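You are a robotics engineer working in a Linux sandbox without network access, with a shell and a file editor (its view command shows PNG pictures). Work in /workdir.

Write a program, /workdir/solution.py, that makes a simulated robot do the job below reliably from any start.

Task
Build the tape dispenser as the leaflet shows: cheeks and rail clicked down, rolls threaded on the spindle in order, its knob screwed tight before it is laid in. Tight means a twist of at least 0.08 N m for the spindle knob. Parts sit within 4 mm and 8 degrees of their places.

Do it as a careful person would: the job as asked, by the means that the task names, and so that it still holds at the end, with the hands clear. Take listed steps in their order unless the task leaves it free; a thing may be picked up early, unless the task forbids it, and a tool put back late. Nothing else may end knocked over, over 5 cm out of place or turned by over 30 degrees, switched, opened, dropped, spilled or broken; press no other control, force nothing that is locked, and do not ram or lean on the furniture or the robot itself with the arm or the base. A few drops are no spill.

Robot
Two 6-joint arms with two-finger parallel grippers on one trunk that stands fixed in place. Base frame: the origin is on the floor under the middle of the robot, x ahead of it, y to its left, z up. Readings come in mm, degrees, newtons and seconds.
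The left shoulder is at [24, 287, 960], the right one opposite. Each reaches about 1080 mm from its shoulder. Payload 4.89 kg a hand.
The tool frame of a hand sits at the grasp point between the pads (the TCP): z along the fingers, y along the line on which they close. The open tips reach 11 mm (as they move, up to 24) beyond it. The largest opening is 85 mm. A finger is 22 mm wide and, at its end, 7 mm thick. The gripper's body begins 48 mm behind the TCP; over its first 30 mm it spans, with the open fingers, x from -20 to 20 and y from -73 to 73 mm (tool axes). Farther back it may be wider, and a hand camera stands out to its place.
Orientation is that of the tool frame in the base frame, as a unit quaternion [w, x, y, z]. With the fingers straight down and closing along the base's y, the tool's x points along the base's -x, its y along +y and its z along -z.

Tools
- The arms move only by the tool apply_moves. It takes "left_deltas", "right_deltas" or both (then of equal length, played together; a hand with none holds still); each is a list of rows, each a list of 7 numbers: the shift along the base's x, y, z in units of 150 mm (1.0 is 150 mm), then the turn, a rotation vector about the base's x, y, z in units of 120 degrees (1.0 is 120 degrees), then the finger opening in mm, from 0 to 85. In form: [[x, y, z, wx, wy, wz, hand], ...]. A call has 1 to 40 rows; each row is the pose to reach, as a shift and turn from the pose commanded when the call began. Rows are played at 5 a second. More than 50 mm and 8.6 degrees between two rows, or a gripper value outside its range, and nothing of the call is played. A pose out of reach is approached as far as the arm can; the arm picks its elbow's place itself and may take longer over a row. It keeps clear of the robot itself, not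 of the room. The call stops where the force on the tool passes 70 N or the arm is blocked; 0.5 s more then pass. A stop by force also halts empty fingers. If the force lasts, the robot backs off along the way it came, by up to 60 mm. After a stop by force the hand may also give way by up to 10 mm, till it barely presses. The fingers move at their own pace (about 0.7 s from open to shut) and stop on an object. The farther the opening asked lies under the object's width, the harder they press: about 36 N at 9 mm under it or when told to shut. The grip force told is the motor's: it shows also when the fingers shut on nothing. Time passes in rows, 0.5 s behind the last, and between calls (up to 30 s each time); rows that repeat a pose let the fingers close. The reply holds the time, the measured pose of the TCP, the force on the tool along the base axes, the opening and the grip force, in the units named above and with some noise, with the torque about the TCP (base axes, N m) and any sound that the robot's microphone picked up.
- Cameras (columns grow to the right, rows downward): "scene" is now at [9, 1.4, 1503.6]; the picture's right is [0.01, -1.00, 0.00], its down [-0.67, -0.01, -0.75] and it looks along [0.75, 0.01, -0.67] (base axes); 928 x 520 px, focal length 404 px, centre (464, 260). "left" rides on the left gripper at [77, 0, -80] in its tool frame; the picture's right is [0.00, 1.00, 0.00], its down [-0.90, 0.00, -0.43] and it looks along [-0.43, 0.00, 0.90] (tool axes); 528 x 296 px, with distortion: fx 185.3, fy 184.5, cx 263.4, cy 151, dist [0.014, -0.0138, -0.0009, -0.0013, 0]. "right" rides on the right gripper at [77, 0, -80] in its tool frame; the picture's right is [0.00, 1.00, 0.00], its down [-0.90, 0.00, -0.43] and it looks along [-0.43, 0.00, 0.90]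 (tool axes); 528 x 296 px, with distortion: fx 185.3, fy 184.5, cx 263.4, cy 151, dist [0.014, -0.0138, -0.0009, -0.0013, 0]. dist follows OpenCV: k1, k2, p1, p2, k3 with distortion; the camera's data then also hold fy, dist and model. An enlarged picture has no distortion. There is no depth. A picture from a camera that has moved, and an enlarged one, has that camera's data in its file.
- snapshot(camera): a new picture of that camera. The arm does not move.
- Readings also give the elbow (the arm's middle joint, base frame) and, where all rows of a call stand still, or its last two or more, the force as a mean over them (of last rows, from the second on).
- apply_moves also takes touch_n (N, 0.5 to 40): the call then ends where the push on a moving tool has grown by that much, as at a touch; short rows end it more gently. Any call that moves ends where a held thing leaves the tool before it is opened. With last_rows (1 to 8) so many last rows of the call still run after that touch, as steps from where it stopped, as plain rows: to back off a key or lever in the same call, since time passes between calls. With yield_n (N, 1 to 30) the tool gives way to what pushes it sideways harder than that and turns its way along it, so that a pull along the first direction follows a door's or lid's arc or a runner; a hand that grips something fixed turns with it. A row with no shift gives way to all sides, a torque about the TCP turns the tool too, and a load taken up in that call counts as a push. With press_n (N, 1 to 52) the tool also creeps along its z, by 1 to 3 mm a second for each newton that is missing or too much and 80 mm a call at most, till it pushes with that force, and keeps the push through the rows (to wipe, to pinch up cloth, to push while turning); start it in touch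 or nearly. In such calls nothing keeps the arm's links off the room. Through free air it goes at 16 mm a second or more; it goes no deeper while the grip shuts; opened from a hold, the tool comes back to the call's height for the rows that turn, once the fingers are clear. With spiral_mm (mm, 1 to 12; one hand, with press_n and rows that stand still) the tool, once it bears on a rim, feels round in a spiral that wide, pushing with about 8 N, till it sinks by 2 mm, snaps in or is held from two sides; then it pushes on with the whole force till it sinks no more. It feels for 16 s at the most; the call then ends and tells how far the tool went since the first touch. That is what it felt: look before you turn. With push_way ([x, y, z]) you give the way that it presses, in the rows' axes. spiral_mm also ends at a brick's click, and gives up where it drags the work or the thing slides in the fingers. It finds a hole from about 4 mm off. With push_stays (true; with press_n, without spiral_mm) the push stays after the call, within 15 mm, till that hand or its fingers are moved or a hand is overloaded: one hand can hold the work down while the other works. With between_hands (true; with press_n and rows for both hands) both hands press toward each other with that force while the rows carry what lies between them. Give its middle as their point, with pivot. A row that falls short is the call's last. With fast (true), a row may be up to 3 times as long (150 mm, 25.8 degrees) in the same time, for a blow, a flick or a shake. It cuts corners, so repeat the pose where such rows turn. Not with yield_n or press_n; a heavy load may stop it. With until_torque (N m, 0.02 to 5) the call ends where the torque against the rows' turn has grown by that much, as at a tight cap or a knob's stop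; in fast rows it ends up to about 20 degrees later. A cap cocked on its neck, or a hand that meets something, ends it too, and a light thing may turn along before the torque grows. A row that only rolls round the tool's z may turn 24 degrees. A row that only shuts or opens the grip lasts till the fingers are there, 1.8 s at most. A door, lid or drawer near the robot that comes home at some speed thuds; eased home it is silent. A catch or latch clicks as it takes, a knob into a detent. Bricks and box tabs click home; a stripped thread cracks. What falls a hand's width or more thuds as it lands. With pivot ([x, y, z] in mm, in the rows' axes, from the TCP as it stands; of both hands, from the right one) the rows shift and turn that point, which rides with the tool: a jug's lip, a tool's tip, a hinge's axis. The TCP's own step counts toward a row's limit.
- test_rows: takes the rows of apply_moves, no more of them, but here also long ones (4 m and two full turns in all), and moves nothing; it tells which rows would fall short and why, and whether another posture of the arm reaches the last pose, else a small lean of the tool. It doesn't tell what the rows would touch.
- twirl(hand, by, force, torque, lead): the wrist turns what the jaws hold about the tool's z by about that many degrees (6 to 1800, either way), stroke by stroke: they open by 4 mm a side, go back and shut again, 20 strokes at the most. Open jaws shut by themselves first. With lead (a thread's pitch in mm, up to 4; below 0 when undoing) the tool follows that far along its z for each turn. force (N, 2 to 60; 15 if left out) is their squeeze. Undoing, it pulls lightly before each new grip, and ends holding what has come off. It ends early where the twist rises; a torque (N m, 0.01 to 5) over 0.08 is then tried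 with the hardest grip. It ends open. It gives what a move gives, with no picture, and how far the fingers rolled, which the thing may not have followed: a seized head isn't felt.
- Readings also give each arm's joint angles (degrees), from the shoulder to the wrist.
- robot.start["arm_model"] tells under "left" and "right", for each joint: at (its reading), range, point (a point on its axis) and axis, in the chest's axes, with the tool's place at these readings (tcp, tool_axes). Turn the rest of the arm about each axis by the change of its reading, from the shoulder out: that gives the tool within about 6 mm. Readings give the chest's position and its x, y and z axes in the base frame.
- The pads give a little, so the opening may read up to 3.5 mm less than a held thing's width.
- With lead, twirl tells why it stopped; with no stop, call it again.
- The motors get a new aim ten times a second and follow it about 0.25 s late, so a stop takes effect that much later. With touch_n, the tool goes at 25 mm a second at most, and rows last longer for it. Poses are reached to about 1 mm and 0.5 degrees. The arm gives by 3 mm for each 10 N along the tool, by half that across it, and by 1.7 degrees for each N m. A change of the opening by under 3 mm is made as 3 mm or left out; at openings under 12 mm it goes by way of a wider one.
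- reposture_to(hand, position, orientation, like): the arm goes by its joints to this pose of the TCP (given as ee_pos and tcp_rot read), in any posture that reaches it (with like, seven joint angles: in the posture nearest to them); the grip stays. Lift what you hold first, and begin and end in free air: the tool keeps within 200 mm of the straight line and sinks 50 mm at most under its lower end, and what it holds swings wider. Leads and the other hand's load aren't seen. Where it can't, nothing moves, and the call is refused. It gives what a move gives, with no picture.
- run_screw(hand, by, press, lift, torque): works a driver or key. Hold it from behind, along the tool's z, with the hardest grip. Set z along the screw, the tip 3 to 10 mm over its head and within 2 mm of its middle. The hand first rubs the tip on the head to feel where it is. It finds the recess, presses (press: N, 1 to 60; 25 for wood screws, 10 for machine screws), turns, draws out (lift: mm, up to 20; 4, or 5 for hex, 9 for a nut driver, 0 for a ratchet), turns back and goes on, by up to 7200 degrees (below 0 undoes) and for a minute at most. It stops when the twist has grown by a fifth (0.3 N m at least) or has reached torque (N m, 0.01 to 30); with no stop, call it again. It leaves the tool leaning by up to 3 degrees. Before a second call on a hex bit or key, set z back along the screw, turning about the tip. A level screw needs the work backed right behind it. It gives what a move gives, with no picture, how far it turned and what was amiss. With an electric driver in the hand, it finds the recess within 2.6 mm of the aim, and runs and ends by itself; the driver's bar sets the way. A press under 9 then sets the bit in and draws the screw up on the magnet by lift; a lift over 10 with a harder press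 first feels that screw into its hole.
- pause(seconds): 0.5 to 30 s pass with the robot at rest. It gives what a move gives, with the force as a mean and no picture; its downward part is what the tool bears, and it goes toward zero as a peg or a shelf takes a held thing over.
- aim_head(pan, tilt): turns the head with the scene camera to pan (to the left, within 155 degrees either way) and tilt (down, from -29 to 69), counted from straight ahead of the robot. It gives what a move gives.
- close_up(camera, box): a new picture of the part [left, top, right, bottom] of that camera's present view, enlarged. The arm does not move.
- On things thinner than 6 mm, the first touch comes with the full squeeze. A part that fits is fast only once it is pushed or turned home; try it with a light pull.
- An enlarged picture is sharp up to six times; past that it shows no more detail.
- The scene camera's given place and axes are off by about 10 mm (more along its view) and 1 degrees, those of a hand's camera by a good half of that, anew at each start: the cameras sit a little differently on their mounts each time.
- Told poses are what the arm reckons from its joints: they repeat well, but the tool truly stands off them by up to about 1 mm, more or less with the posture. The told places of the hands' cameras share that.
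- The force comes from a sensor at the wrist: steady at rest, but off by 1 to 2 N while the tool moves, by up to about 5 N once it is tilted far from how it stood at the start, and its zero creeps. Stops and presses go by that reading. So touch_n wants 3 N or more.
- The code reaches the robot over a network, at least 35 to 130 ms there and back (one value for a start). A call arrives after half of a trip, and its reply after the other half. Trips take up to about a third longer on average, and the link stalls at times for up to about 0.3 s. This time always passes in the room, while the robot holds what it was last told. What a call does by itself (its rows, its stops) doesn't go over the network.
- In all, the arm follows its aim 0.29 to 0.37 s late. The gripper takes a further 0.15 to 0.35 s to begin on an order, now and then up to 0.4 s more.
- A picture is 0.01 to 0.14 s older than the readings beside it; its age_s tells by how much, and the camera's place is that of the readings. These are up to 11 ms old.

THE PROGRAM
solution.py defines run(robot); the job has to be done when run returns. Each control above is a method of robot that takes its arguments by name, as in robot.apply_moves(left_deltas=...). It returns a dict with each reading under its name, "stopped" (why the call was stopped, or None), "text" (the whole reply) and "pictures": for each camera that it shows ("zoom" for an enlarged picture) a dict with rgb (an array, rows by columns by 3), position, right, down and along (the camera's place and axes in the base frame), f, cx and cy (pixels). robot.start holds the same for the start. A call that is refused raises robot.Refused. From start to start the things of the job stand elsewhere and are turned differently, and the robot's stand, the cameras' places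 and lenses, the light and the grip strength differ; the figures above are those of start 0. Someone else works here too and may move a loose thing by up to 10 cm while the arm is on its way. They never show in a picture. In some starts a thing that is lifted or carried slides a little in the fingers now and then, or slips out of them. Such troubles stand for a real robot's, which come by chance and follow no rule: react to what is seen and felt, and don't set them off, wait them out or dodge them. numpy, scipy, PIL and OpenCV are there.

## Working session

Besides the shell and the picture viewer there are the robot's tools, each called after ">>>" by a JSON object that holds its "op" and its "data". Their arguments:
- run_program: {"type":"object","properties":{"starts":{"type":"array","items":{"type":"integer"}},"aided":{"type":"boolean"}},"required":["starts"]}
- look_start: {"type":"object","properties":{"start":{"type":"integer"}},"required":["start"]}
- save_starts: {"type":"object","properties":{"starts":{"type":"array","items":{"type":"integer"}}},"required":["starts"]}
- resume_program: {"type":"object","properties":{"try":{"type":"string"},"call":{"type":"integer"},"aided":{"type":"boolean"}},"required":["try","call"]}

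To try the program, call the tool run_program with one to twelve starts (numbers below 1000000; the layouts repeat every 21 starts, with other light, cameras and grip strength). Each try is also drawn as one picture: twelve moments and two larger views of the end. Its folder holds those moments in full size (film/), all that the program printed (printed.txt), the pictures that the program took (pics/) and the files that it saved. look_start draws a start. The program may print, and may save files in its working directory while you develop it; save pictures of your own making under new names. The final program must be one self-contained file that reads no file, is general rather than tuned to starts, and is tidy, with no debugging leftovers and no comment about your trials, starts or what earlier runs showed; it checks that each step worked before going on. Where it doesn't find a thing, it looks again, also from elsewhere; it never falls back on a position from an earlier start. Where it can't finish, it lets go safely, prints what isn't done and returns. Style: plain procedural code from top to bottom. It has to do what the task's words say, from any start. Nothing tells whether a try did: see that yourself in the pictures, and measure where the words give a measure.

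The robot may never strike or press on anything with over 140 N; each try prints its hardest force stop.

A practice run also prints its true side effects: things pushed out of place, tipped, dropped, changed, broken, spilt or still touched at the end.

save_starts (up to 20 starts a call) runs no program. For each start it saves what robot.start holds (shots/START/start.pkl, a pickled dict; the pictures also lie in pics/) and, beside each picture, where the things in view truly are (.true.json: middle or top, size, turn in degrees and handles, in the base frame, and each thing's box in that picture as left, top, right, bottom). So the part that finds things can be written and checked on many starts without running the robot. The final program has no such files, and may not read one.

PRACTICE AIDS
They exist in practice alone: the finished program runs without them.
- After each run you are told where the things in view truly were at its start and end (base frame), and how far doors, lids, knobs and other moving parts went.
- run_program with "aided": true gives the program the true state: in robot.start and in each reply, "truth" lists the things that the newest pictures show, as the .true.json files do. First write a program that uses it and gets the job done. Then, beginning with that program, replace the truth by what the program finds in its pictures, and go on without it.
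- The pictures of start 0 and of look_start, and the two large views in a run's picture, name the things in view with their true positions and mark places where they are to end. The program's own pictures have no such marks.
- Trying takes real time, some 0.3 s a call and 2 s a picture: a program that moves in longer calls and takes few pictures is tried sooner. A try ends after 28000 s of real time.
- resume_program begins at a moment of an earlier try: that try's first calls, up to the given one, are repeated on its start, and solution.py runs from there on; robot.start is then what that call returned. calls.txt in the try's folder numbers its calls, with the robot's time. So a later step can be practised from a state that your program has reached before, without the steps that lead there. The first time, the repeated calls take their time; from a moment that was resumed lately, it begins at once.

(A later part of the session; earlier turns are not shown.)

```bash
cd /workdir && cat src/60_look*
```

```text
# ---------------------------------------------------------------- finding things

DOWN = turn(Y, 180)
SURE, PLAIN = 0.2, 0.27


def overview(job):
    return as_view(job, "scene", job.robot.snapshot(camera="scene")["pictures"]["scene"])


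def find_desk(job):
    """Finds roughly how the table stands, with the leaflets on it and the wall behind it."""
    spots = grid((400, 1300), (-700, 900), 20, TABLE_HEIGHT)
    finds = search(job, overview(job), "desk", [turn(Z, yaw) for yaw in range(-75, 76, 3)], spots, 20, 1)
    if not finds:
        raise Setback("no table is in sight")
    job.things = {name: finds[0].pose @ stand for name, stand in FURNITURE.items()}


def fit_furniture(job, view, close_ups):
    """Settles where the table ends, and where on it the leaflets stand."""
    for name, depth in (("table", 54), (LEAFLETS[0], 18), (LEAFLETS[1], 18)):
        rough = job.things["table"] @ FURNITURE[name]
        rests = [shift(*-rough[:3, 3]) @ rough @ turn(Z, yaw) for yaw in range(-4, 5)]
        for found in search(job, view, name, rests, place(rough, grid((-depth, depth), (-120, 120), 6)), 6, 1):
            rough = found.pose
        job.things[name] = fit(job, [view, *close_ups], name, rough, 12).pose
    job.things["wall"] = job.things["table"]


def table_pictures(job):
    """Close-ups from the head, each with the spots on its third of the table."""
    pictures = []
    for middle in (-460, 0, 460):
        corners = list(product((-330, 300), (middle - 300, middle + 300), (0, 60)))
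        view = close_up(job, "scene", place(job.things["table"], corners))
        pictures.append((view, place(job.things["table"], grid((-320, 300), (middle - 240, middle + 240), 4))))
    return pictures


def paleness(job, view, base, offsets):
    """For each peg of the base, the greatest brightness at some offsets from its foot."""
    points = place(base, np.array([(x, y, BASE_TOP) for x, y in PEGS])[:, None] + offsets)
    return sample(smoothed(view, 0.7), project(view, eye_of(job, view), points)[0]).mean(2).max(1)


def right_way_round(job, views, base):
    """The base's outline suits two poses; in the true one the pale pegs show against its dark top."""
    return max((base, base @ turn(Z, 180)),
               key=lambda way: sum(paleness(job, view, way, [rise * Z]).sum() for view in views for rise in (5, 8)))


def credit(job, view, name, pose):
    """How far a find is believed, from 0 to 1: not if it is off the table, all but hidden, or a base without pegs."""
    inner = probes(kind_of(name), pose, eye_of(job, view))[2]
    belief = ramp(in_sight(job, view, name, pose, inner).sum(), 0, 0.6 * len(inner) + 1)
    if name == "base" and CHEEKS[0] in job.loose:
        pegs, top = [paleness(job, view, right_way_round(job, [view], pose), offsets)
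                     for offsets in (grid((-2, 2), (-3, 3), 2, 7), [(-9, 0, 3), (9, 0, 3)])]
        belief *= ramp(np.median(pegs - top), -0.1, 0.25)
    return belief * (inset_of(place(inverse(job.things["table"]) @ pose, middle_of(kind_of(name)))) > 0)


def resting_finds(job, name, pictures, toppled=False):
    """Places on the table where pictures, each given with the spots to try, may show a part; the likeliest first."""
    rests, finds = resting_poses(kind_of(name), toppled), []
    for view, spots in pictures if rests else []:
        spots = likely_spots(job, view, name, spots, place(rests[0], middle_of(kind_of(name)))[2] + 4)
        for found in search(job, view, name, rests, spots, 4, 4):
            found.merit *= credit(job, view, name, found.pose)
            finds.append(found)
    return sorted(finds, key=lambda found: -found.merit)


def spots_round(point, radius, height):
    spots = grid((-radius, radius), (-radius, radius), 4)
    return spots[np.linalg.norm(spots, axis=1) <= radius] + [*point[:2], height]


def centre_of(job, name):
    return place(job.things[name], middle_of(kind_of(name)))


def map_clutter(job, view):
    """Maps whatever else stands on the table, as far as its outline in the picture could reach.
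    A later picture only takes away from the map."""
    saturation = colours(job, view)[1]
    contrast = np.linalg.norm(np.gradient(smoothed(view, 1.0), axis=(0, 1)), axis=(0, 3))
    odd = ((saturation > 0.3) | (contrast > 0.12)) & (inset_of(on_table(job, view)) > 25)
    odd = ndimage.binary_opening(ndimage.binary_closing(odd & ~covered(job, view, 9)), iterations=2)
    odd = ndimage.binary_dilation(odd, iterations=2) | blocked_by_robot(job, view)
    cells = np.moveaxis(np.indices((100, 175, 30)), 0, -1) * CLUTTER_CELL + CLUTTER_CORNER
    pixels = project(view, eye_of(job, view), place(job.things["table"], cells))[0]
    taken = sample(odd.astype(np.float32), pixels.reshape(100, -1, 2)).reshape(cells.shape[:3]) > 0.5
    taken = np.logical_and.accumulate(taken & (inset_of(cells) > 25) & (cells[..., 2] < 125), axis=2)
    if job.clutter is not None:
        taken &= job.clutter < 0
    job.clutter = (ndimage.distance_transform_edt(~taken) - 0.5) * CLUTTER_CELL if taken.any() else None


def looking_poses(point, distances, pitches):
    """Tool poses from which the hand's camera sees a point clear of the fingers."""
    return np.array([shift(*point) @ turn(Z, yaw) @ turn(Y, pitch) @ DOWN @ shift(-15, 0, -distance)
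                     for yaw, pitch, distance in product(range(0, 360, 15), pitches, distances)])


def go_and_look(job, points, rate, distances=(170, 240, 320)):
    """Takes the empty hand that can best see some points there, and returns a picture of them or None.
    `rate` tells how good a view would be, below zero for useless."""
    poses, options = looking_poses(points.mean(0), distances, range(-60, 61, 15)), []
    for hand in [hand for hand in HANDS if not job.load[hand]]:
        joints = joints_for(hand, poses)
        effort = np.abs(joints - joints_for(hand, job.tool[hand])).sum(1) / 3000
        easy = [index for index in np.argsort(effort) if joint_room(joints[index]) > 8]
        easy = np.array(easy, int)[clearance(job, hand, poses[easy], 85) > 45]
        for index in easy[::len(easy) // 40 + 1]:
            worth = rate(whole_view(supposing(job, tool={hand: poses[index]}), hand))
            options += [(worth - effort[index] + waver(job), hand, poses[index])] if worth > 0 else []
    if not options:
        return None
    _, hand, pose = max(options, key=lambda option: option[0])
    if not job.load[OTHER[hand]]:
        park(job, OTHER[hand])
    travel(job, hand, pose)
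    return close_up(job, hand, points)


def find_again(job, name, view, radius, twist):
    """Looks for a thing near its known place, turned by at most `twist`; None if it isn't there."""
    pose, middle = job.things[name], centre_of(job, name) * [1, 1, 0]
    unmoved = appraise(job, view, name, pose, 4)
    if not unmoved.sightings:
        return unmoved
    rests = [turn(Z, yaw) @ shift(*-middle) @ pose for yaw in np.arange(-twist, twist + 1, 5)]
    finds = [unmoved] + search(job, view, name, rests, spots_round(middle, radius, 0), 4, 2)
    found = max(finds, key=lambda find: (find.merit + find.support / 4)
                * (1 + 0.35 * np.exp(-(apart(find.pose, pose)[0] * 4 / max(radius, 24)) ** 2)))
    trace("again", name, view.camera, round(found.support, 2), round(found.merit, 2))
    return found if found.support > 0.4 or found.support > 0.27 and found.merit > SURE / 2 else None


def blended(job, view, name, seen):
    """Weighs the pose in which a picture shows a thing against the one that it was thought to have.
    A picture tells little along its line of sight, and the less, the flatter it looks."""
    pose, before = job.things[name], centre_of(job, name)
    ray = unit(before - eye_of(job, view)[:3, 3])
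    ways = unit([ray * [1, 1, 0], np.cross(Z, ray)])
    move = ways @ (place(seen, middle_of(kind_of(name))) - before)
    blur = 0.5 / np.array([max(abs(ray[2]), 0.15), 1]) ** 3
    doubt = 2 * (1 + (np.sum(move ** 2 / (2 + blur)) / 8) ** 2)
    shares = doubt / (doubt + blur)
    spin = turn(step_between(pose, seen)[1], shares.mean())
    trace("look", name, np.round(move, 1), np.round(shares, 2))
    return shift(*before + (shares * move) @ ways) @ spin @ shift(*-before) @ pose


def find_in(job, view, name):
    """Corrects a thing's place by a picture, and returns by how much. After a big jump it is searched for anew.
    A lying cheek is nearly square, so it is tried in every turn."""
    kind, pose, before = kind_of(name), job.things[name], centre_of(job, name)
    twist = 0 if SHAPES[kind][0].round and abs(pose[2, 2]) > 0.9 else 180 if kind == "cheek" and pose[2, 1] > 0.9 else 5
    found = find_again(job, name, view, 24, twist)
    keep(job, name, view, pose, found.pose if found else pose)
    if found:
        job.things[name] = blended(job, view, name, found.pose)
    moved = np.linalg.norm(centre_of(job, name) - before)
    if not found or moved > 19 or twist and apart(pose, found.pose)[1] > 25:
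        job.last_seen[name] = centre_of(job, name)
        raise Setback(f"the {name} is not where it was")
    return moved


def look_again(job, hand, name):
    return find_in(job, picture_of(job, hand, kind_of(name), job.things[name], 20), name)


def check_on(job, name):
    """Makes sure from close by that a thing is where it is thought to be, and the bare base the right way round."""
    view = go_and_look(job, points_round(centre_of(job, name), 110), lambda view: share_in_sight(job, view, name) - 0.2)
    if view:
        park(job, view.camera)
    find_in(job, view or picture_of(job, "scene", kind_of(name), job.things[name], 20), name)
    if view and name == "base" and CHEEKS[0] in job.loose and CHEEKS[0] not in job.seats:
        job.things[name] = right_way_round(job, [view], job.things[name])


def rail_holes_down(job):
    """Looks at one of the rail's two narrow sides, and turns its pose so that the holes are on its underside."""
    pose = job.things["rail"]
    flip = shift(z=24) @ turn(Y, 180)
    sides = [pose, pose @ flip]
    line = along_line((-45, 0, -0.1), (45, 0, -0.1), 0.5)

    def sight(view, side):
        facing = unit(side[:3, 3] - eye_of(job, view)[:3, 3]) @ side[:3, 2]
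        return min(facing, 0.7) * in_sight(job, view, "rail", pose, place(side, line[::8])).mean() - 0.25

    view = go_and_look(job, points_round(centre_of(job, "rail"), 65),
                       lambda view: max(sight(view, side) for side in sides), (110, 170, 250))
    if view is None:
        return False
    side = max(sides, key=lambda side: sight(view, side))
    find_in(job, view, "rail")
    side = job.things["rail"] @ inverse(pose) @ side
    job.things["rail"] = side if shows_holes(job, view, side) else side @ flip
    park(job, view.camera)
    return True


def shows_holes(job, view, side):
    """Whether the underside of the rail, in a given pose, has two narrow dark spots as far apart as its pegs."""
    spots = grid((-54, 54), (-2, 2), 1, -0.1)
    pixels = project(view, eye_of(job, view), place(side, spots))[0]
    brightness = sample(view.rgb, pixels.reshape(5, -1, 2)).sum(2) + 10
    brightness = ndimage.uniform_filter(brightness, 3)
    darkness = (brightness / ndimage.grey_closing(brightness, (1, 11))).min(0)
    trace("holes", np.round(np.min(np.maximum(darkness[:-60], darkness[60:])), 2))
    return np.maximum(darkness[:-60], darkness[60:]).min() < 0.72


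def adjust_cameras(job, sightings, widths):
    """Finds how the cameras sit on their mounts, together with the places of the things that they saw.
    `sightings` holds pairs of a thing's name and its edges in one picture; a sighting that misses by more
    than the width of a round counts for little in that round."""
    cameras, names = list(job.mounts), sorted({name for name, _ in sightings})
    leeway = np.concatenate([[6, 6, 8, 0.7, 0.7, 0.7] * len(cameras), [30, 30, 5] * len(names)])

    def unpack(values):
        sixes, moves = values[:6 * len(cameras)].reshape(-1, 6), values[6 * len(cameras):].reshape(-1, 3)
        return ({camera: job.mounts[camera] @ nudge(six) for camera, six in zip(cameras, sixes)},
                {name: shift(x, y) @ job.things[name] @ turn(job.things[name][2, :3], yaw)
                 for name, (x, y, yaw) in zip(names, moves)})

    def misses(values):
        mounts, poses = unpack(values)
        parts = []
        for name, found in sightings:
            eye = found.view.told @ mounts[found.view.camera]
            moved = project(found.view, eye, place(poses[name], found.local))[0] - found.pixels
            parts.append(((moved * found.normals).sum(1) - found.aim) * found.trust / np.hypot(found.scale, 1.7))
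        return parts

    def weighted(values, weights):
        return np.concatenate([values / leeway] + [weight * miss for weight, miss in zip(weights, misses(values))])

    values = np.zeros(len(leeway))
    for width in widths:
        weights = [np.sqrt(200 / len(miss)) / (1 + np.mean(miss ** 2) / width ** 2) for miss in misses(values)]
        values = least_squares(weighted, values, loss="soft_l1", x_scale=leeway, max_nfev=8, args=[weights]).x
    job.mounts, poses = unpack(values)
    job.things.update(poses)
    for _, found in sightings:
        found.view.maps.clear()


def calibrate(job, sightings):
    """Looks at a few parts from several sides with each hand, to learn how the three cameras sit."""
    parts = [name for name in PARTS if name in job.things]
    middle = np.median([centre_of(job, name) for name in parts], 0)
    targets = sorted([name for name in parts if name not in ("knob", "roll pink")],
                     key=lambda name: np.linalg.norm(centre_of(job, name) - middle))[:4]
    marks = np.array([centre_of(job, name) + 70 * way for name in targets for way in (X, -X, Y, -Y)])
    views = []
    for hand in HANDS:
        poses = np.concatenate([looking_poses(middle - [back, 0, 0], (200, 260), (-30, 0, 30)) for back in (0, 90)])
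        poses = poses[(poses[:, 2, 3] > TABLE_HEIGHT + 190) & (joint_room(joints_for(hand, poses)) > 10)]
        poses = poses[clearance(job, hand, poses, 85) > 60]
        if len(poses) < 4:
            raise Setback(f"the {hand} hand finds no places to look from")
        chosen = [poses[apart(poses, DOWN)[1].argmin()]]
        while len(chosen) < 4:
            chosen.append(poses[np.min([apart(poses, pose)[1] for pose in chosen], 0).argmax()])
        for pose in chosen[:1] + sorted(chosen[1:], key=lambda pose: -abs(joints_for(hand, pose)[0, 5])):
            travel(job, hand, pose)
            views.append(close_up(job, hand, marks))
        park(job, hand)
    for radius, widths in ((60, (12, 6, 3, 1.5, 0.7)), (8, (1.5, 0.7, 0.4))):
        close = []
        for view, name in product(views, [name for name in PARTS if name in job.things]):
            if in_picture(view, project(view, eye_of(job, view), centre_of(job, name))[0], 20):
                found = find_again(job, name, view, radius, 0)
                if found:
                    close += [(name, edges) for edges in fit(job, [view], name, found.pose, 4, UPRIGHT).sightings]
        trace(len(close))
        adjust_cameras(job, sightings + close, widths)


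def share_in_sight(job, view, name, focus=None):
    """How much of the side that a thing turns to the camera is not hidden. What is near a focus counts most."""
    edges = probes(kind_of(name), job.things[name], eye_of(job, view))[0]
    weights = None if focus is None else np.exp(-np.linalg.norm(edges - focus, axis=1) / 30)
    return np.average(in_sight(job, view, name, job.things[name], edges), weights=weights)


def points_round(point, radius):
    return np.vstack([point + ring(radius, height, radius) for height in (0, 40)])


def any_finds(job, name, view, spots):
    """How a picture may show a part that was dropped: on the table, over its seat, or askew on something else.
    Each pose comes with the changes that it allows and with a weight."""
    flat = resting_finds(job, name, [(view, spots)])[:2] + resting_finds(job, name, [(view, spots)], True)[:2]
    finds = [(found, FLAT, 1.15) for found in flat]
    host, seat = job.seats.get(name, (None, None))
    if host in job.things:
        poses = [raised(job.things[host] @ seat, rise) for rise in range(0, 111, 10)]
        over = [appraise(job, view, name, pose, 7, RISING) for pose in poses]
        finds.append((max(over, key=lambda found: found.merit), FREE, 1.1))
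    if name != "base":
        askew = search(job, view, name, askew_poses(kind_of(name)), stray_spots(job, view, name, spots), 5, 16, FREE)
        finds += [(found, FREE, 1.0) for found in askew[:6]]
    return [find for find in finds if find[0].merit > SURE / 2]


def has_room(job, name, pose):
    """Whether a part could be at a pose: resting on something, and not in the place of another thing. A part that
    lies as it is handed out may itself have been taken for clutter."""
    kind, others = kind_of(name), without(job, [name])
    if abs(pose[2, :3] @ RESTS[kind][0][0][2, :3]) > 0.999:
        others.clutter = None
    room = room_at(others, place(pose, skin(kind, 9.0)[0]), ("table", "wall"))
    rise = lowest_of(kind, pose) - TABLE_HEIGHT
    return rise > -4 and min(rise, room.min()) < 6 and np.mean(room < -1.5) < 0.15


def identify(job, name, view, spots):
    """Looks for a part in a hand's picture, however it lies, and makes sure of it from a second side."""
    finds = any_finds(job, name, view, spots)
    if not finds:
        return
    likeliest = max(finds, key=lambda find: find[0].merit * find[2])[0].pose
    trial, middle = supposing(job, things={name: likeliest}), place(likeliest, middle_of(kind_of(name)))

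    def novelty(other):
        sides = np.linalg.norm(unit(other.told[:3, 3] - middle) - unit(view.told[:3, 3] - middle))
        return min(sides, 0.7) * share_in_sight(trial, other, name) - np.linalg.norm(other.told[:3, 3] - middle) / 3000

    views = [view, go_and_look(job, points_round(middle, 60 + size_of(kind_of(name)) / 2), novelty)]
    views, most = [view for view in views if view], SURE * 0.8
    for first, freedom, weight in finds:
        ray = view.told[:3, 3] - place(first.pose, middle_of(kind_of(name)))
        starts = [shift(*rise * ray / ray[2]) @ first.pose for rise in ((0, 9, 18, 27) if freedom is FREE else [0])]
        found = max([fit(job, views, name, start, 10, freedom) for start in starts], key=lambda found: found.support)
        found = fit(job, views, name, found.pose, 4, freedom)
        merit = weight * found.support * np.mean([colour_merit(job, view, name, found.pose) for view in views])
        merit *= max(credit(job, view, name, found.pose) for view in views)
        trace("candidate", name, weight, round(found.support, 2), round(merit, 2), np.round(place(found.pose, middle_of(kind_of(name)))), np.round(found.pose[2, :3], 2))
        if merit > most and has_room(job, name, found.pose):
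            pose, most = plainest(kind_of(name), found.pose), merit
            job.things[name] = right_way_round(job, views, pose) if name == "base" else pose
    keep(job, name, views[0], likeliest, job.things.get(name, likeliest), views[1:])


def hunt(job, name, leads):
    """Looks for a part with the hands' cameras: at some leads, then all over the table. The hands keep above it."""
    table, seen = job.things["table"], []
    middle = np.median([centre_of(job, other) for other in PARTS if other in job.things] + leads, 0)
    points = place(table, grid((-220, 20), (-500, 100), 200))
    for point in [*leads, *leads[:1], *points[np.argsort(np.linalg.norm(points - middle, axis=1))]]:
        spots = spots_round(point, 150, TABLE_HEIGHT)
        unseen = spots[inset_of(place(inverse(table), spots)) > 0][::40] + 12 * Z
        for view in seen:
            unseen = unseen[~in_sight(job, view, "table", table, unseen)]
        job.headroom = bounds_of(kind_of(name))[1, 2]
        view = len(unseen) > 3 and go_and_look(job, points_round(point, 150),
                                               lambda view: in_sight(job, view, "table", table, unseen).mean())
        if view:
            seen.append(view)
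            identify(job, name, view, spots)
        if name in job.things:
            break
    for hand in HANDS:
        park(job, hand)
    job.headroom = 0.0


def retrieve(job, name, pictures):
    """Finds a part whose place isn't known. One that was dropped, or missed from close by, may lie in any way."""
    finds = resting_finds(job, name, pictures)[:1]
    if finds and finds[0].merit > PLAIN and name not in job.last_seen:
        views = [edges.view for edges in finds[0].sightings]
        job.things[name] = right_way_round(job, views, finds[0].pose) if name == "base" else finds[0].pose
    else:
        finds = sorted(finds + resting_finds(job, name, pictures, True)[:1], key=lambda found: -found.merit)
        leads = [place(found.pose, middle_of(kind_of(name))) for found in finds if found.merit > SURE]
        leads.insert(int(bool(finds) and finds[0].merit > PLAIN), job.last_seen.get(name))
        hunt(job, name, [np.append(lead[:2], TABLE_HEIGHT) for lead in leads if lead is not None])
    trace("found", name, name in job.things and np.round(job.things[name][:3, 3]), finds and round(finds[0].merit, 2))
    if name in job.things:
        job.last_seen.pop(name, None)
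        map_clutter(job, overview(job))


def take_stock(job):
    """Checks from the head that the loose parts lie where they were, and looks for those that don't."""
    for hand in HANDS:
        park(job, hand)
    pictures, job.headroom = table_pictures(job), 0.0
    for name in job.last_seen:
        job.things.pop(name, None)
    for name in list(job.last_seen):
        retrieve(job, name, pictures)
    for name in [name for name in job.loose if name in job.things]:
        view = max([view for view, _ in pictures], key=lambda view: share_in_sight(job, view, name))
        found = find_again(job, name, view, 4, 0)
        if (not found or apart(found.pose, job.things[name])[0] > 8) and share_in_sight(job, view, name) > 0.7:
            trace("gone", name)
            del job.things[name]
    for name in job.loose:
        if name not in job.things and name not in job.last_seen:
            retrieve(job, name, pictures)


def survey(job):
    """Finds all that the job needs, and learns how the cameras sit."""
    job.things, job.clutter, job.mounts = {}, None, {camera: np.eye(4) for camera in PICTURE_SIZE}
    for hand in HANDS:
        follow(job, hand, arc(hand, job.tool[hand], arm_at(hand, PARKED)[0][0], None), 45.0)
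    find_desk(job)
    for hand in HANDS:
        park(job, hand)
    sightings, pictures = [], table_pictures(job)
    for name in PARTS:
        found = next(iter(resting_finds(job, name, pictures)), None)
        trace(name, found and '%.2f/%.2f' % (found.support, found.merit))
        if found and (found.merit > SURE or found.merit > SURE / 2 and found.support > 0.3):
            if name == "base":
                view = found.sightings[0].view
                found = fit(job, [view], name, right_way_round(job, [view], found.pose), 3)
            job.things[name] = found.pose
            sightings += [(name, edges) for edges in found.sightings]
    calibrate(job, sightings)
    view = overview(job)
    fit_furniture(job, view, [picture for picture, _ in pictures])
    map_clutter(job, view)
    for name in [name for name in PARTS if name not in job.things]:
        retrieve(job, name, pictures)
```

```bash
cd /workdir && cat src/10_head.py src/50_vision.py
```

```text
"""Builds the tape dispenser: cheeks, rail, rolls, knob, then the spindle is laid in.

Lengths are in mm and angles in degrees. A pose is a 4 x 4 matrix in the robot's base frame.
`job` holds all that is known: the last readings, where things lie and what the hands hold.
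"""
from functools import lru_cache
from itertools import product
from types import SimpleNamespace

import cv2
import numpy as np
from scipy import ndimage
from scipy.optimize import least_squares
from scipy.spatial.distance import cdist
from scipy.spatial.transform import Rotation

HANDS = ("left", "right")
OTHER = {"left": "right", "right": "left"}
X, Y, Z = np.eye(3)


class Setback(Exception):
    """A step did not work out; the text says why."""


def supposing(job, **changes):
    """The job as it would be with some items of its tables changed; None takes a thing off the table."""
    trial = SimpleNamespace(**{key: {**value, **changes[key]} if key in changes else value
                               for key, value in vars(job).items()})
    trial.things = {name: pose for name, pose in trial.things.items() if pose is not None}
    return trial


def without(job, names):
    return supposing(job, things=dict.fromkeys(names))


def waver(job, count=None):
    """Added to the worth of choices after a setback, so that the same thing isn't tried over and over."""
    return job.chance.uniform(0, 0.3 * min(job.setbacks, 2), count)


# ---------------------------------------------------------------- poses

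def unit(vectors):
    vectors = np.asarray(vectors, float)
    return vectors / np.maximum(np.linalg.norm(vectors, axis=-1, keepdims=True), 1e-9)


def shift(x=0.0, y=0.0, z=0.0):
    pose = np.eye(4)
    pose[:3, 3] = x, y, z
    return pose


def turn(axis, degrees=1.0):
    pose = np.eye(4)
    pose[:3, :3] = cv2.Rodrigues(np.radians(degrees) * np.asarray(axis, float))[0]
    return pose


def nudge(six):
    """The pose for three shifts and a rotation vector."""
    return shift(*six[:3]) @ turn(six[3:])


def backed(tools, distance):
    return tools @ shift(z=-distance)


def raised(poses, height):
    return shift(z=height) @ poses


def inverse(pose):
    return np.linalg.inv(pose)


def place(pose, points):
    """Points carried by a pose, or by each of many poses."""
    turned = np.asarray(points, float) @ np.swapaxes(pose[..., :3, :3], -1, -2)
    return turned + (pose[..., None, :3, 3] if pose.ndim > 2 else pose[:3, 3])


def step_between(start, end):
    """Shift and rotation vector, along the base axes, that lead from one pose to another."""
    rotation = Rotation.from_matrix(end[..., :3, :3] @ np.swapaxes(start[..., :3, :3], -1, -2))
    return end[..., :3, 3] - start[..., :3, 3], rotation.as_rotvec(degrees=True)


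def apart(start, end):
    """Distance and angle between two poses."""
    return [np.linalg.norm(step, axis=-1) for step in step_between(start, end)]


def straight(start, end, spacing=5.0):
    """Poses on the straight way from one pose to another."""
    move, spin = step_between(start, end)
    count = int(max(np.linalg.norm(move), 3 * np.linalg.norm(spin)) / spacing) + 2
    shares = np.linspace(0, 1, count)[:, None]
    poses = np.tile(start, (count, 1, 1))
    poses[:, :3, :3] = Rotation.from_rotvec(shares * spin, degrees=True).as_matrix() @ start[:3, :3]
    poses[:, :3, 3] += shares * move
    return poses


# ---------------------------------------------------------------- pictures

PICTURE_SIZE = {"scene": (928, 520), "left": (528, 296), "right": (528, 296)}
# the shifts and turns that a fit may make
FLAT = np.eye(6)[:, [0, 1, 5]]
UPRIGHT = np.eye(6)[:, [0, 1, 2, 5]]
RISING = np.eye(6)[:, [2]]
FREE = np.eye(6)


def told_pose(picture):
    told, axes = shift(*picture["position"]), np.column_stack([picture[axis] for axis in ("right", "down", "along")])
    told[:3, :3] = Rotation.from_matrix(axes).as_matrix()
    return told


def whole_view(job, camera):
    """What a camera would see now: its pose and lens, and the robot and its loads in front of it."""
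    lens = job.lenses[camera]
    arms = [robot_balls(hand, job.tool[hand], job.opening[hand]) for hand in HANDS]
    return SimpleNamespace(camera=camera, told=told_pose(lens) if camera == "scene" else job.tool[camera] @ HAND_CAMERA,
                           f=lens["f"], centre=np.array([lens["cx"], lens["cy"]]), size=np.array(PICTURE_SIZE[camera]),
                           balls=np.vstack([np.column_stack([middles[0], radii]) for middles, radii in arms]),
                           loads={load.name: job.tool[hand] @ load.grip for hand, load in job.load.items() if load})


def as_view(job, camera, picture):
    view = whole_view(job, camera)
    view.told, view.f, view.centre = told_pose(picture), picture["f"], np.array([picture["cx"], picture["cy"]])
    view.rgb, view.maps = np.asarray(picture["rgb"], np.float32), {}
    view.size = np.array(view.rgb.shape[1::-1])
    return view


def eye_of(job, view):
    return view.told @ job.mounts[view.camera]


def project(view, eye, points):
    """Pixels and depths of points."""
    local = (points - eye[:3, 3]) @ eye[:3, :3]
    depth = np.maximum(local[..., 2], 1.0)
    return view.centre + view.f * local[..., :2] / depth[..., None], depth


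def in_picture(view, pixels, border=2):
    return np.all((pixels > border) & (pixels < view.size - 1 - border), -1)


def sample(image, pixels):
    """An image's values at rows of pixels."""
    pixels = np.asarray(pixels, np.float32)
    return cv2.remap(image, pixels[..., 0], pixels[..., 1], cv2.INTER_LINEAR, borderMode=cv2.BORDER_REPLICATE)


def close_up(job, camera, points):
    """An enlarged picture that holds these points."""
    whole = whole_view(job, camera)
    size = whole.size
    pixels = np.clip(project(whole, eye_of(job, whole), points)[0], 0, size)
    half = size / 2 * np.clip((np.ptp(pixels, axis=0) / size).max(), 1 / 6, 0.98)
    middle = np.clip((pixels.min(0) + pixels.max(0)) / 2, half + 1, size - half - 1)
    reply = job.robot.close_up(camera=camera, box=np.append(middle - half, middle + half).tolist())
    return as_view(job, camera, reply["pictures"]["zoom"])


def picture_of(job, camera, kind, pose, margin):
    points = place(pose, skin(kind, 9.0)[0])
    return close_up(job, camera, np.vstack([points + margin * way for way in (X, -X, Y, -Y)]))


# ---------------------------------------------------------------- fitting a shape to the edges in a picture

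def edges_of(kind, pose, eye, spacing):
    """Points on a thing's edges and round outlines, with their directions, in the thing's frame."""
    points, ways = [], []
    for solid in SHAPES[kind]:
        sides = list(zip(solid.outline, np.roll(solid.outline, -1, 0)))
        if solid.round:
            x, y, _ = place(inverse(pose @ solid.frame), eye[:3, 3])
            rings = [ring(radius, height, spacing) for radius, height in solid.outline if radius > 0]
            pieces = [(circle, unit(np.cross(Z, circle))) for circle in rings]
            lines = []
            for ((radius, low), (upper, high)), sign in product(sides, (-1, 1)):
                if 0 < radius == upper < np.hypot(x, y) and low < high:
                    angle = np.arctan2(y, x) + sign * np.arccos(radius / np.hypot(x, y))
                    lines.append([(radius * np.cos(angle), radius * np.sin(angle), z) for z in (low, high)])
        else:
            heights, pieces = (solid.low[2], solid.high[2]), []
            lines = [((*start, z), (*end, z)) for start, end in sides for z in heights]
            lines += [[(*corner, z) for z in heights] for corner in solid.outline]
        for start, end in lines:
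            line = along_line(start, end, spacing)
            pieces.append((line, np.tile(unit(np.subtract(end, start)), (len(line), 1))))
        points += [place(solid.frame, piece) for piece, _ in pieces]
        ways += [way @ solid.frame[:3, :3].T for _, way in pieces]
    return np.vstack(points), np.vstack(ways)


def hidden_by(kind, pose, eye, points):
    """Which points a thing hides from the camera."""
    rays, hidden = unit(eye[:3, 3] - points), np.zeros(len(points), bool)
    for solid in SHAPES[kind]:
        frame = inverse(pose @ solid.frame)
        starts, ways = place(frame, points), rays @ frame[:3, :3].T + 1e-9
        bounds = np.sort([(solid.low - starts) / ways, (solid.high - starts) / ways], 0)
        enter, leave = np.maximum(bounds[0].max(1), 0.0), bounds[1].min(1)
        crossing = np.flatnonzero((leave > enter + 0.5) & ~hidden)
        if not len(crossing):
            continue
        lengths = np.linspace(enter[crossing], leave[crossing], 26, axis=1)[:, 1:-1, None]
        inner = (starts[crossing, None] + lengths * ways[crossing, None]).reshape(-1, 3)
        flat = np.column_stack([np.hypot(*inner[:, :2].T), inner[:, 2]]) if solid.round else inner[:, :2]
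        hidden[crossing] = (outline_distance(solid.outline, flat, solid.round) < -0.03).reshape(-1, 24).any(1)
    return hidden


def behind_robot(view, eye, points):
    balls = view.balls[np.linalg.norm(view.balls[:, :3] - eye[:3, 3], axis=1) > view.balls[:, 3] + 12]
    rays, towards = points - eye[:3, 3], balls[:, :3] - eye[:3, 3]
    lengths = np.linalg.norm(rays, axis=1, keepdims=True)
    ahead = (rays / lengths) @ towards.T
    return np.any(((towards ** 2).sum(1) - ahead ** 2 < balls[:, 3] ** 2) & (ahead > 0) & (ahead < lengths), 1)


def in_sight(job, view, name, pose, points):
    """Which points of a thing show in a picture: not hidden by itself, by another thing or by the robot."""
    eye = eye_of(job, view)
    seen = in_picture(view, project(view, eye, points)[0]) & ~behind_robot(view, eye, points)
    for other, at in {**job.things, **view.loads, name: pose}.items():
        if kind_of(other) not in ("table", "wall"):
            seen[seen] = ~hidden_by(kind_of(other), at, eye, points[seen])
    return seen


def smoothed(view, blur):
    key = ("smooth", round(blur, 1))
    if key not in view.maps:
        view.maps[key] = cv2.GaussianBlur(np.log(view.rgb + 40), (0, 0), key[1])
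    return view.maps[key]


def edges_across(job, view, name, pose, reach):
    """For each model edge point in sight: the picture's edges on a line across it, up to `reach` mm either way."""
    kind, eye = kind_of(name), eye_of(job, view)
    local, ways = edges_of(kind, pose, eye, max(2.0, size_of(kind) / 70))
    seen = in_sight(job, view, name, pose, place(pose, local))
    local, ways = local[seen], ways[seen] @ pose[:3, :3].T
    if len(local) < 12:
        return None
    points = place(pose, local)
    pixels, depth = project(view, eye, points)
    along = unit(project(view, eye, points + 0.1 * ways)[0] - pixels)
    normals, scale = along[:, ::-1] * [1, -1], view.f / depth
    pitch = max(0.5, reach * np.median(scale) / 24)
    offsets = pitch * np.arange(-26, 27)
    image = smoothed(view, max(0.7, pitch, 0.12 * np.median(scale)))
    lines = pixels[:, None] + offsets[:, None] * normals[:, None]
    half = np.maximum(0.7 * scale, 1.5)[:, None, None] * along[:, None]
    shades = np.mean([sample(image, lines + share * half) for share in (-1, -0.5, 0, 0.5, 1)], 0)
    slope = np.linalg.norm(shades[:, 2:] - shades[:, :-2], axis=2)
    before, here, after = slope[:, :-2], slope[:, 1:-1], slope[:, 2:]
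    fine = (before - after) / np.minimum(before - 2 * here + after, -1e-9) / 2
    usual = max(0.5 * np.median(slope.max(1)), 0.02)
    strength = np.where((here > before) & (here >= after), here ** 2 / (here ** 2 + usual ** 2), 0)
    return SimpleNamespace(view=view, local=local, pixels=pixels, normals=normals, scale=scale, strength=strength,
                           pitch=pitch, offsets=offsets[2:-2] + pitch * np.clip(fine, -0.5, 0.5))


def match(found, moved, width):
    """The offset of the picture's edge that lies nearest to each moved model point, and the trust in it."""
    width = np.maximum(width * found.scale, 0.9)[:, None]
    weights = found.strength * np.exp(-0.5 * ((found.offsets - moved[:, None]) / width) ** 2)
    sharp = weights ** 2 + 1e-12
    return (sharp * found.offsets).sum(1) / sharp.sum(1), weights.max(1)


def likeliest_change(sightings, reach):
    """Of many small changes of a thing's pose, the one that brings most of its edges onto edges of the pictures."""
    rates = np.vstack([found.rates / found.scale[:, None] for found in sightings])
    trials = np.random.default_rng(0).uniform(-1, 1, (200 * rates.shape[1] ** 2, rates.shape[1]))
    trials[0] = 0
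    changes = trials * np.minimum(0.55 * reach / np.sqrt(np.mean(rates ** 2, 0) + 1e-9), 2.5 * reach)
    scores = -0.015 * len(rates) * (trials ** 2).sum(1)
    for found in sightings:
        steps = np.arange(-27, 28)
        trusts = np.array([match(found, np.full(len(found.rates), step * found.pitch), reach / 6)[1] for step in steps])
        moved = np.clip(np.round(changes @ found.rates.T / found.pitch), -27, 27).astype(int) + 27
        scores += trusts[moved, np.arange(len(found.rates))].sum(1)
    return changes[scores.argmax()]


def fit(job, views, name, pose, reach, freedom=FLAT):
    """Moves a thing's model onto the pictures' edges. The columns of `freedom` are the shifts and turns
    about its middle, along the base axes, that it may make. Also tells what share of its edges were found."""
    for reach in np.maximum([reach, reach / 2.5, reach / 6], 1.5):
        middle = place(pose, middle_of(kind_of(name)))
        sightings = [found for found in (edges_across(job, view, name, pose, reach) for view in views) if found]
        if not sightings:
            return SimpleNamespace(pose=pose, support=0.0, sightings=[])
        for found in sightings:
            eye, points = eye_of(job, found.view), place(pose, found.local)
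            moves = [place(nudge(0.01 * way), points - middle) + middle for way in freedom.T]
            found.rates = np.column_stack([100 * ((project(found.view, eye, move)[0] - found.pixels)
                                                  * found.normals).sum(1) for move in moves])
        change = likeliest_change(sightings, reach)
        for width in np.geomspace(reach / 4, max(reach / 8, 0.3), 5):
            normal, pull = np.eye(len(change)) * 0.5 / reach ** 2, np.zeros(len(change))
            for found in sightings:
                found.aim, found.trust = match(found, found.rates @ change, width)
                weighted = found.rates.T * found.trust / (found.scale ** 2 + 4)
                normal, pull = normal + weighted @ found.rates, pull + weighted @ found.aim
            change = np.linalg.solve(normal, pull)
        pose = shift(*middle) @ nudge(freedom @ change) @ shift(*-middle) @ pose
    support = np.concatenate([match(found, found.rates @ change, 0.4 * reach)[1] for found in sightings]).mean()
    return SimpleNamespace(pose=pose, support=support, sightings=sightings)
```

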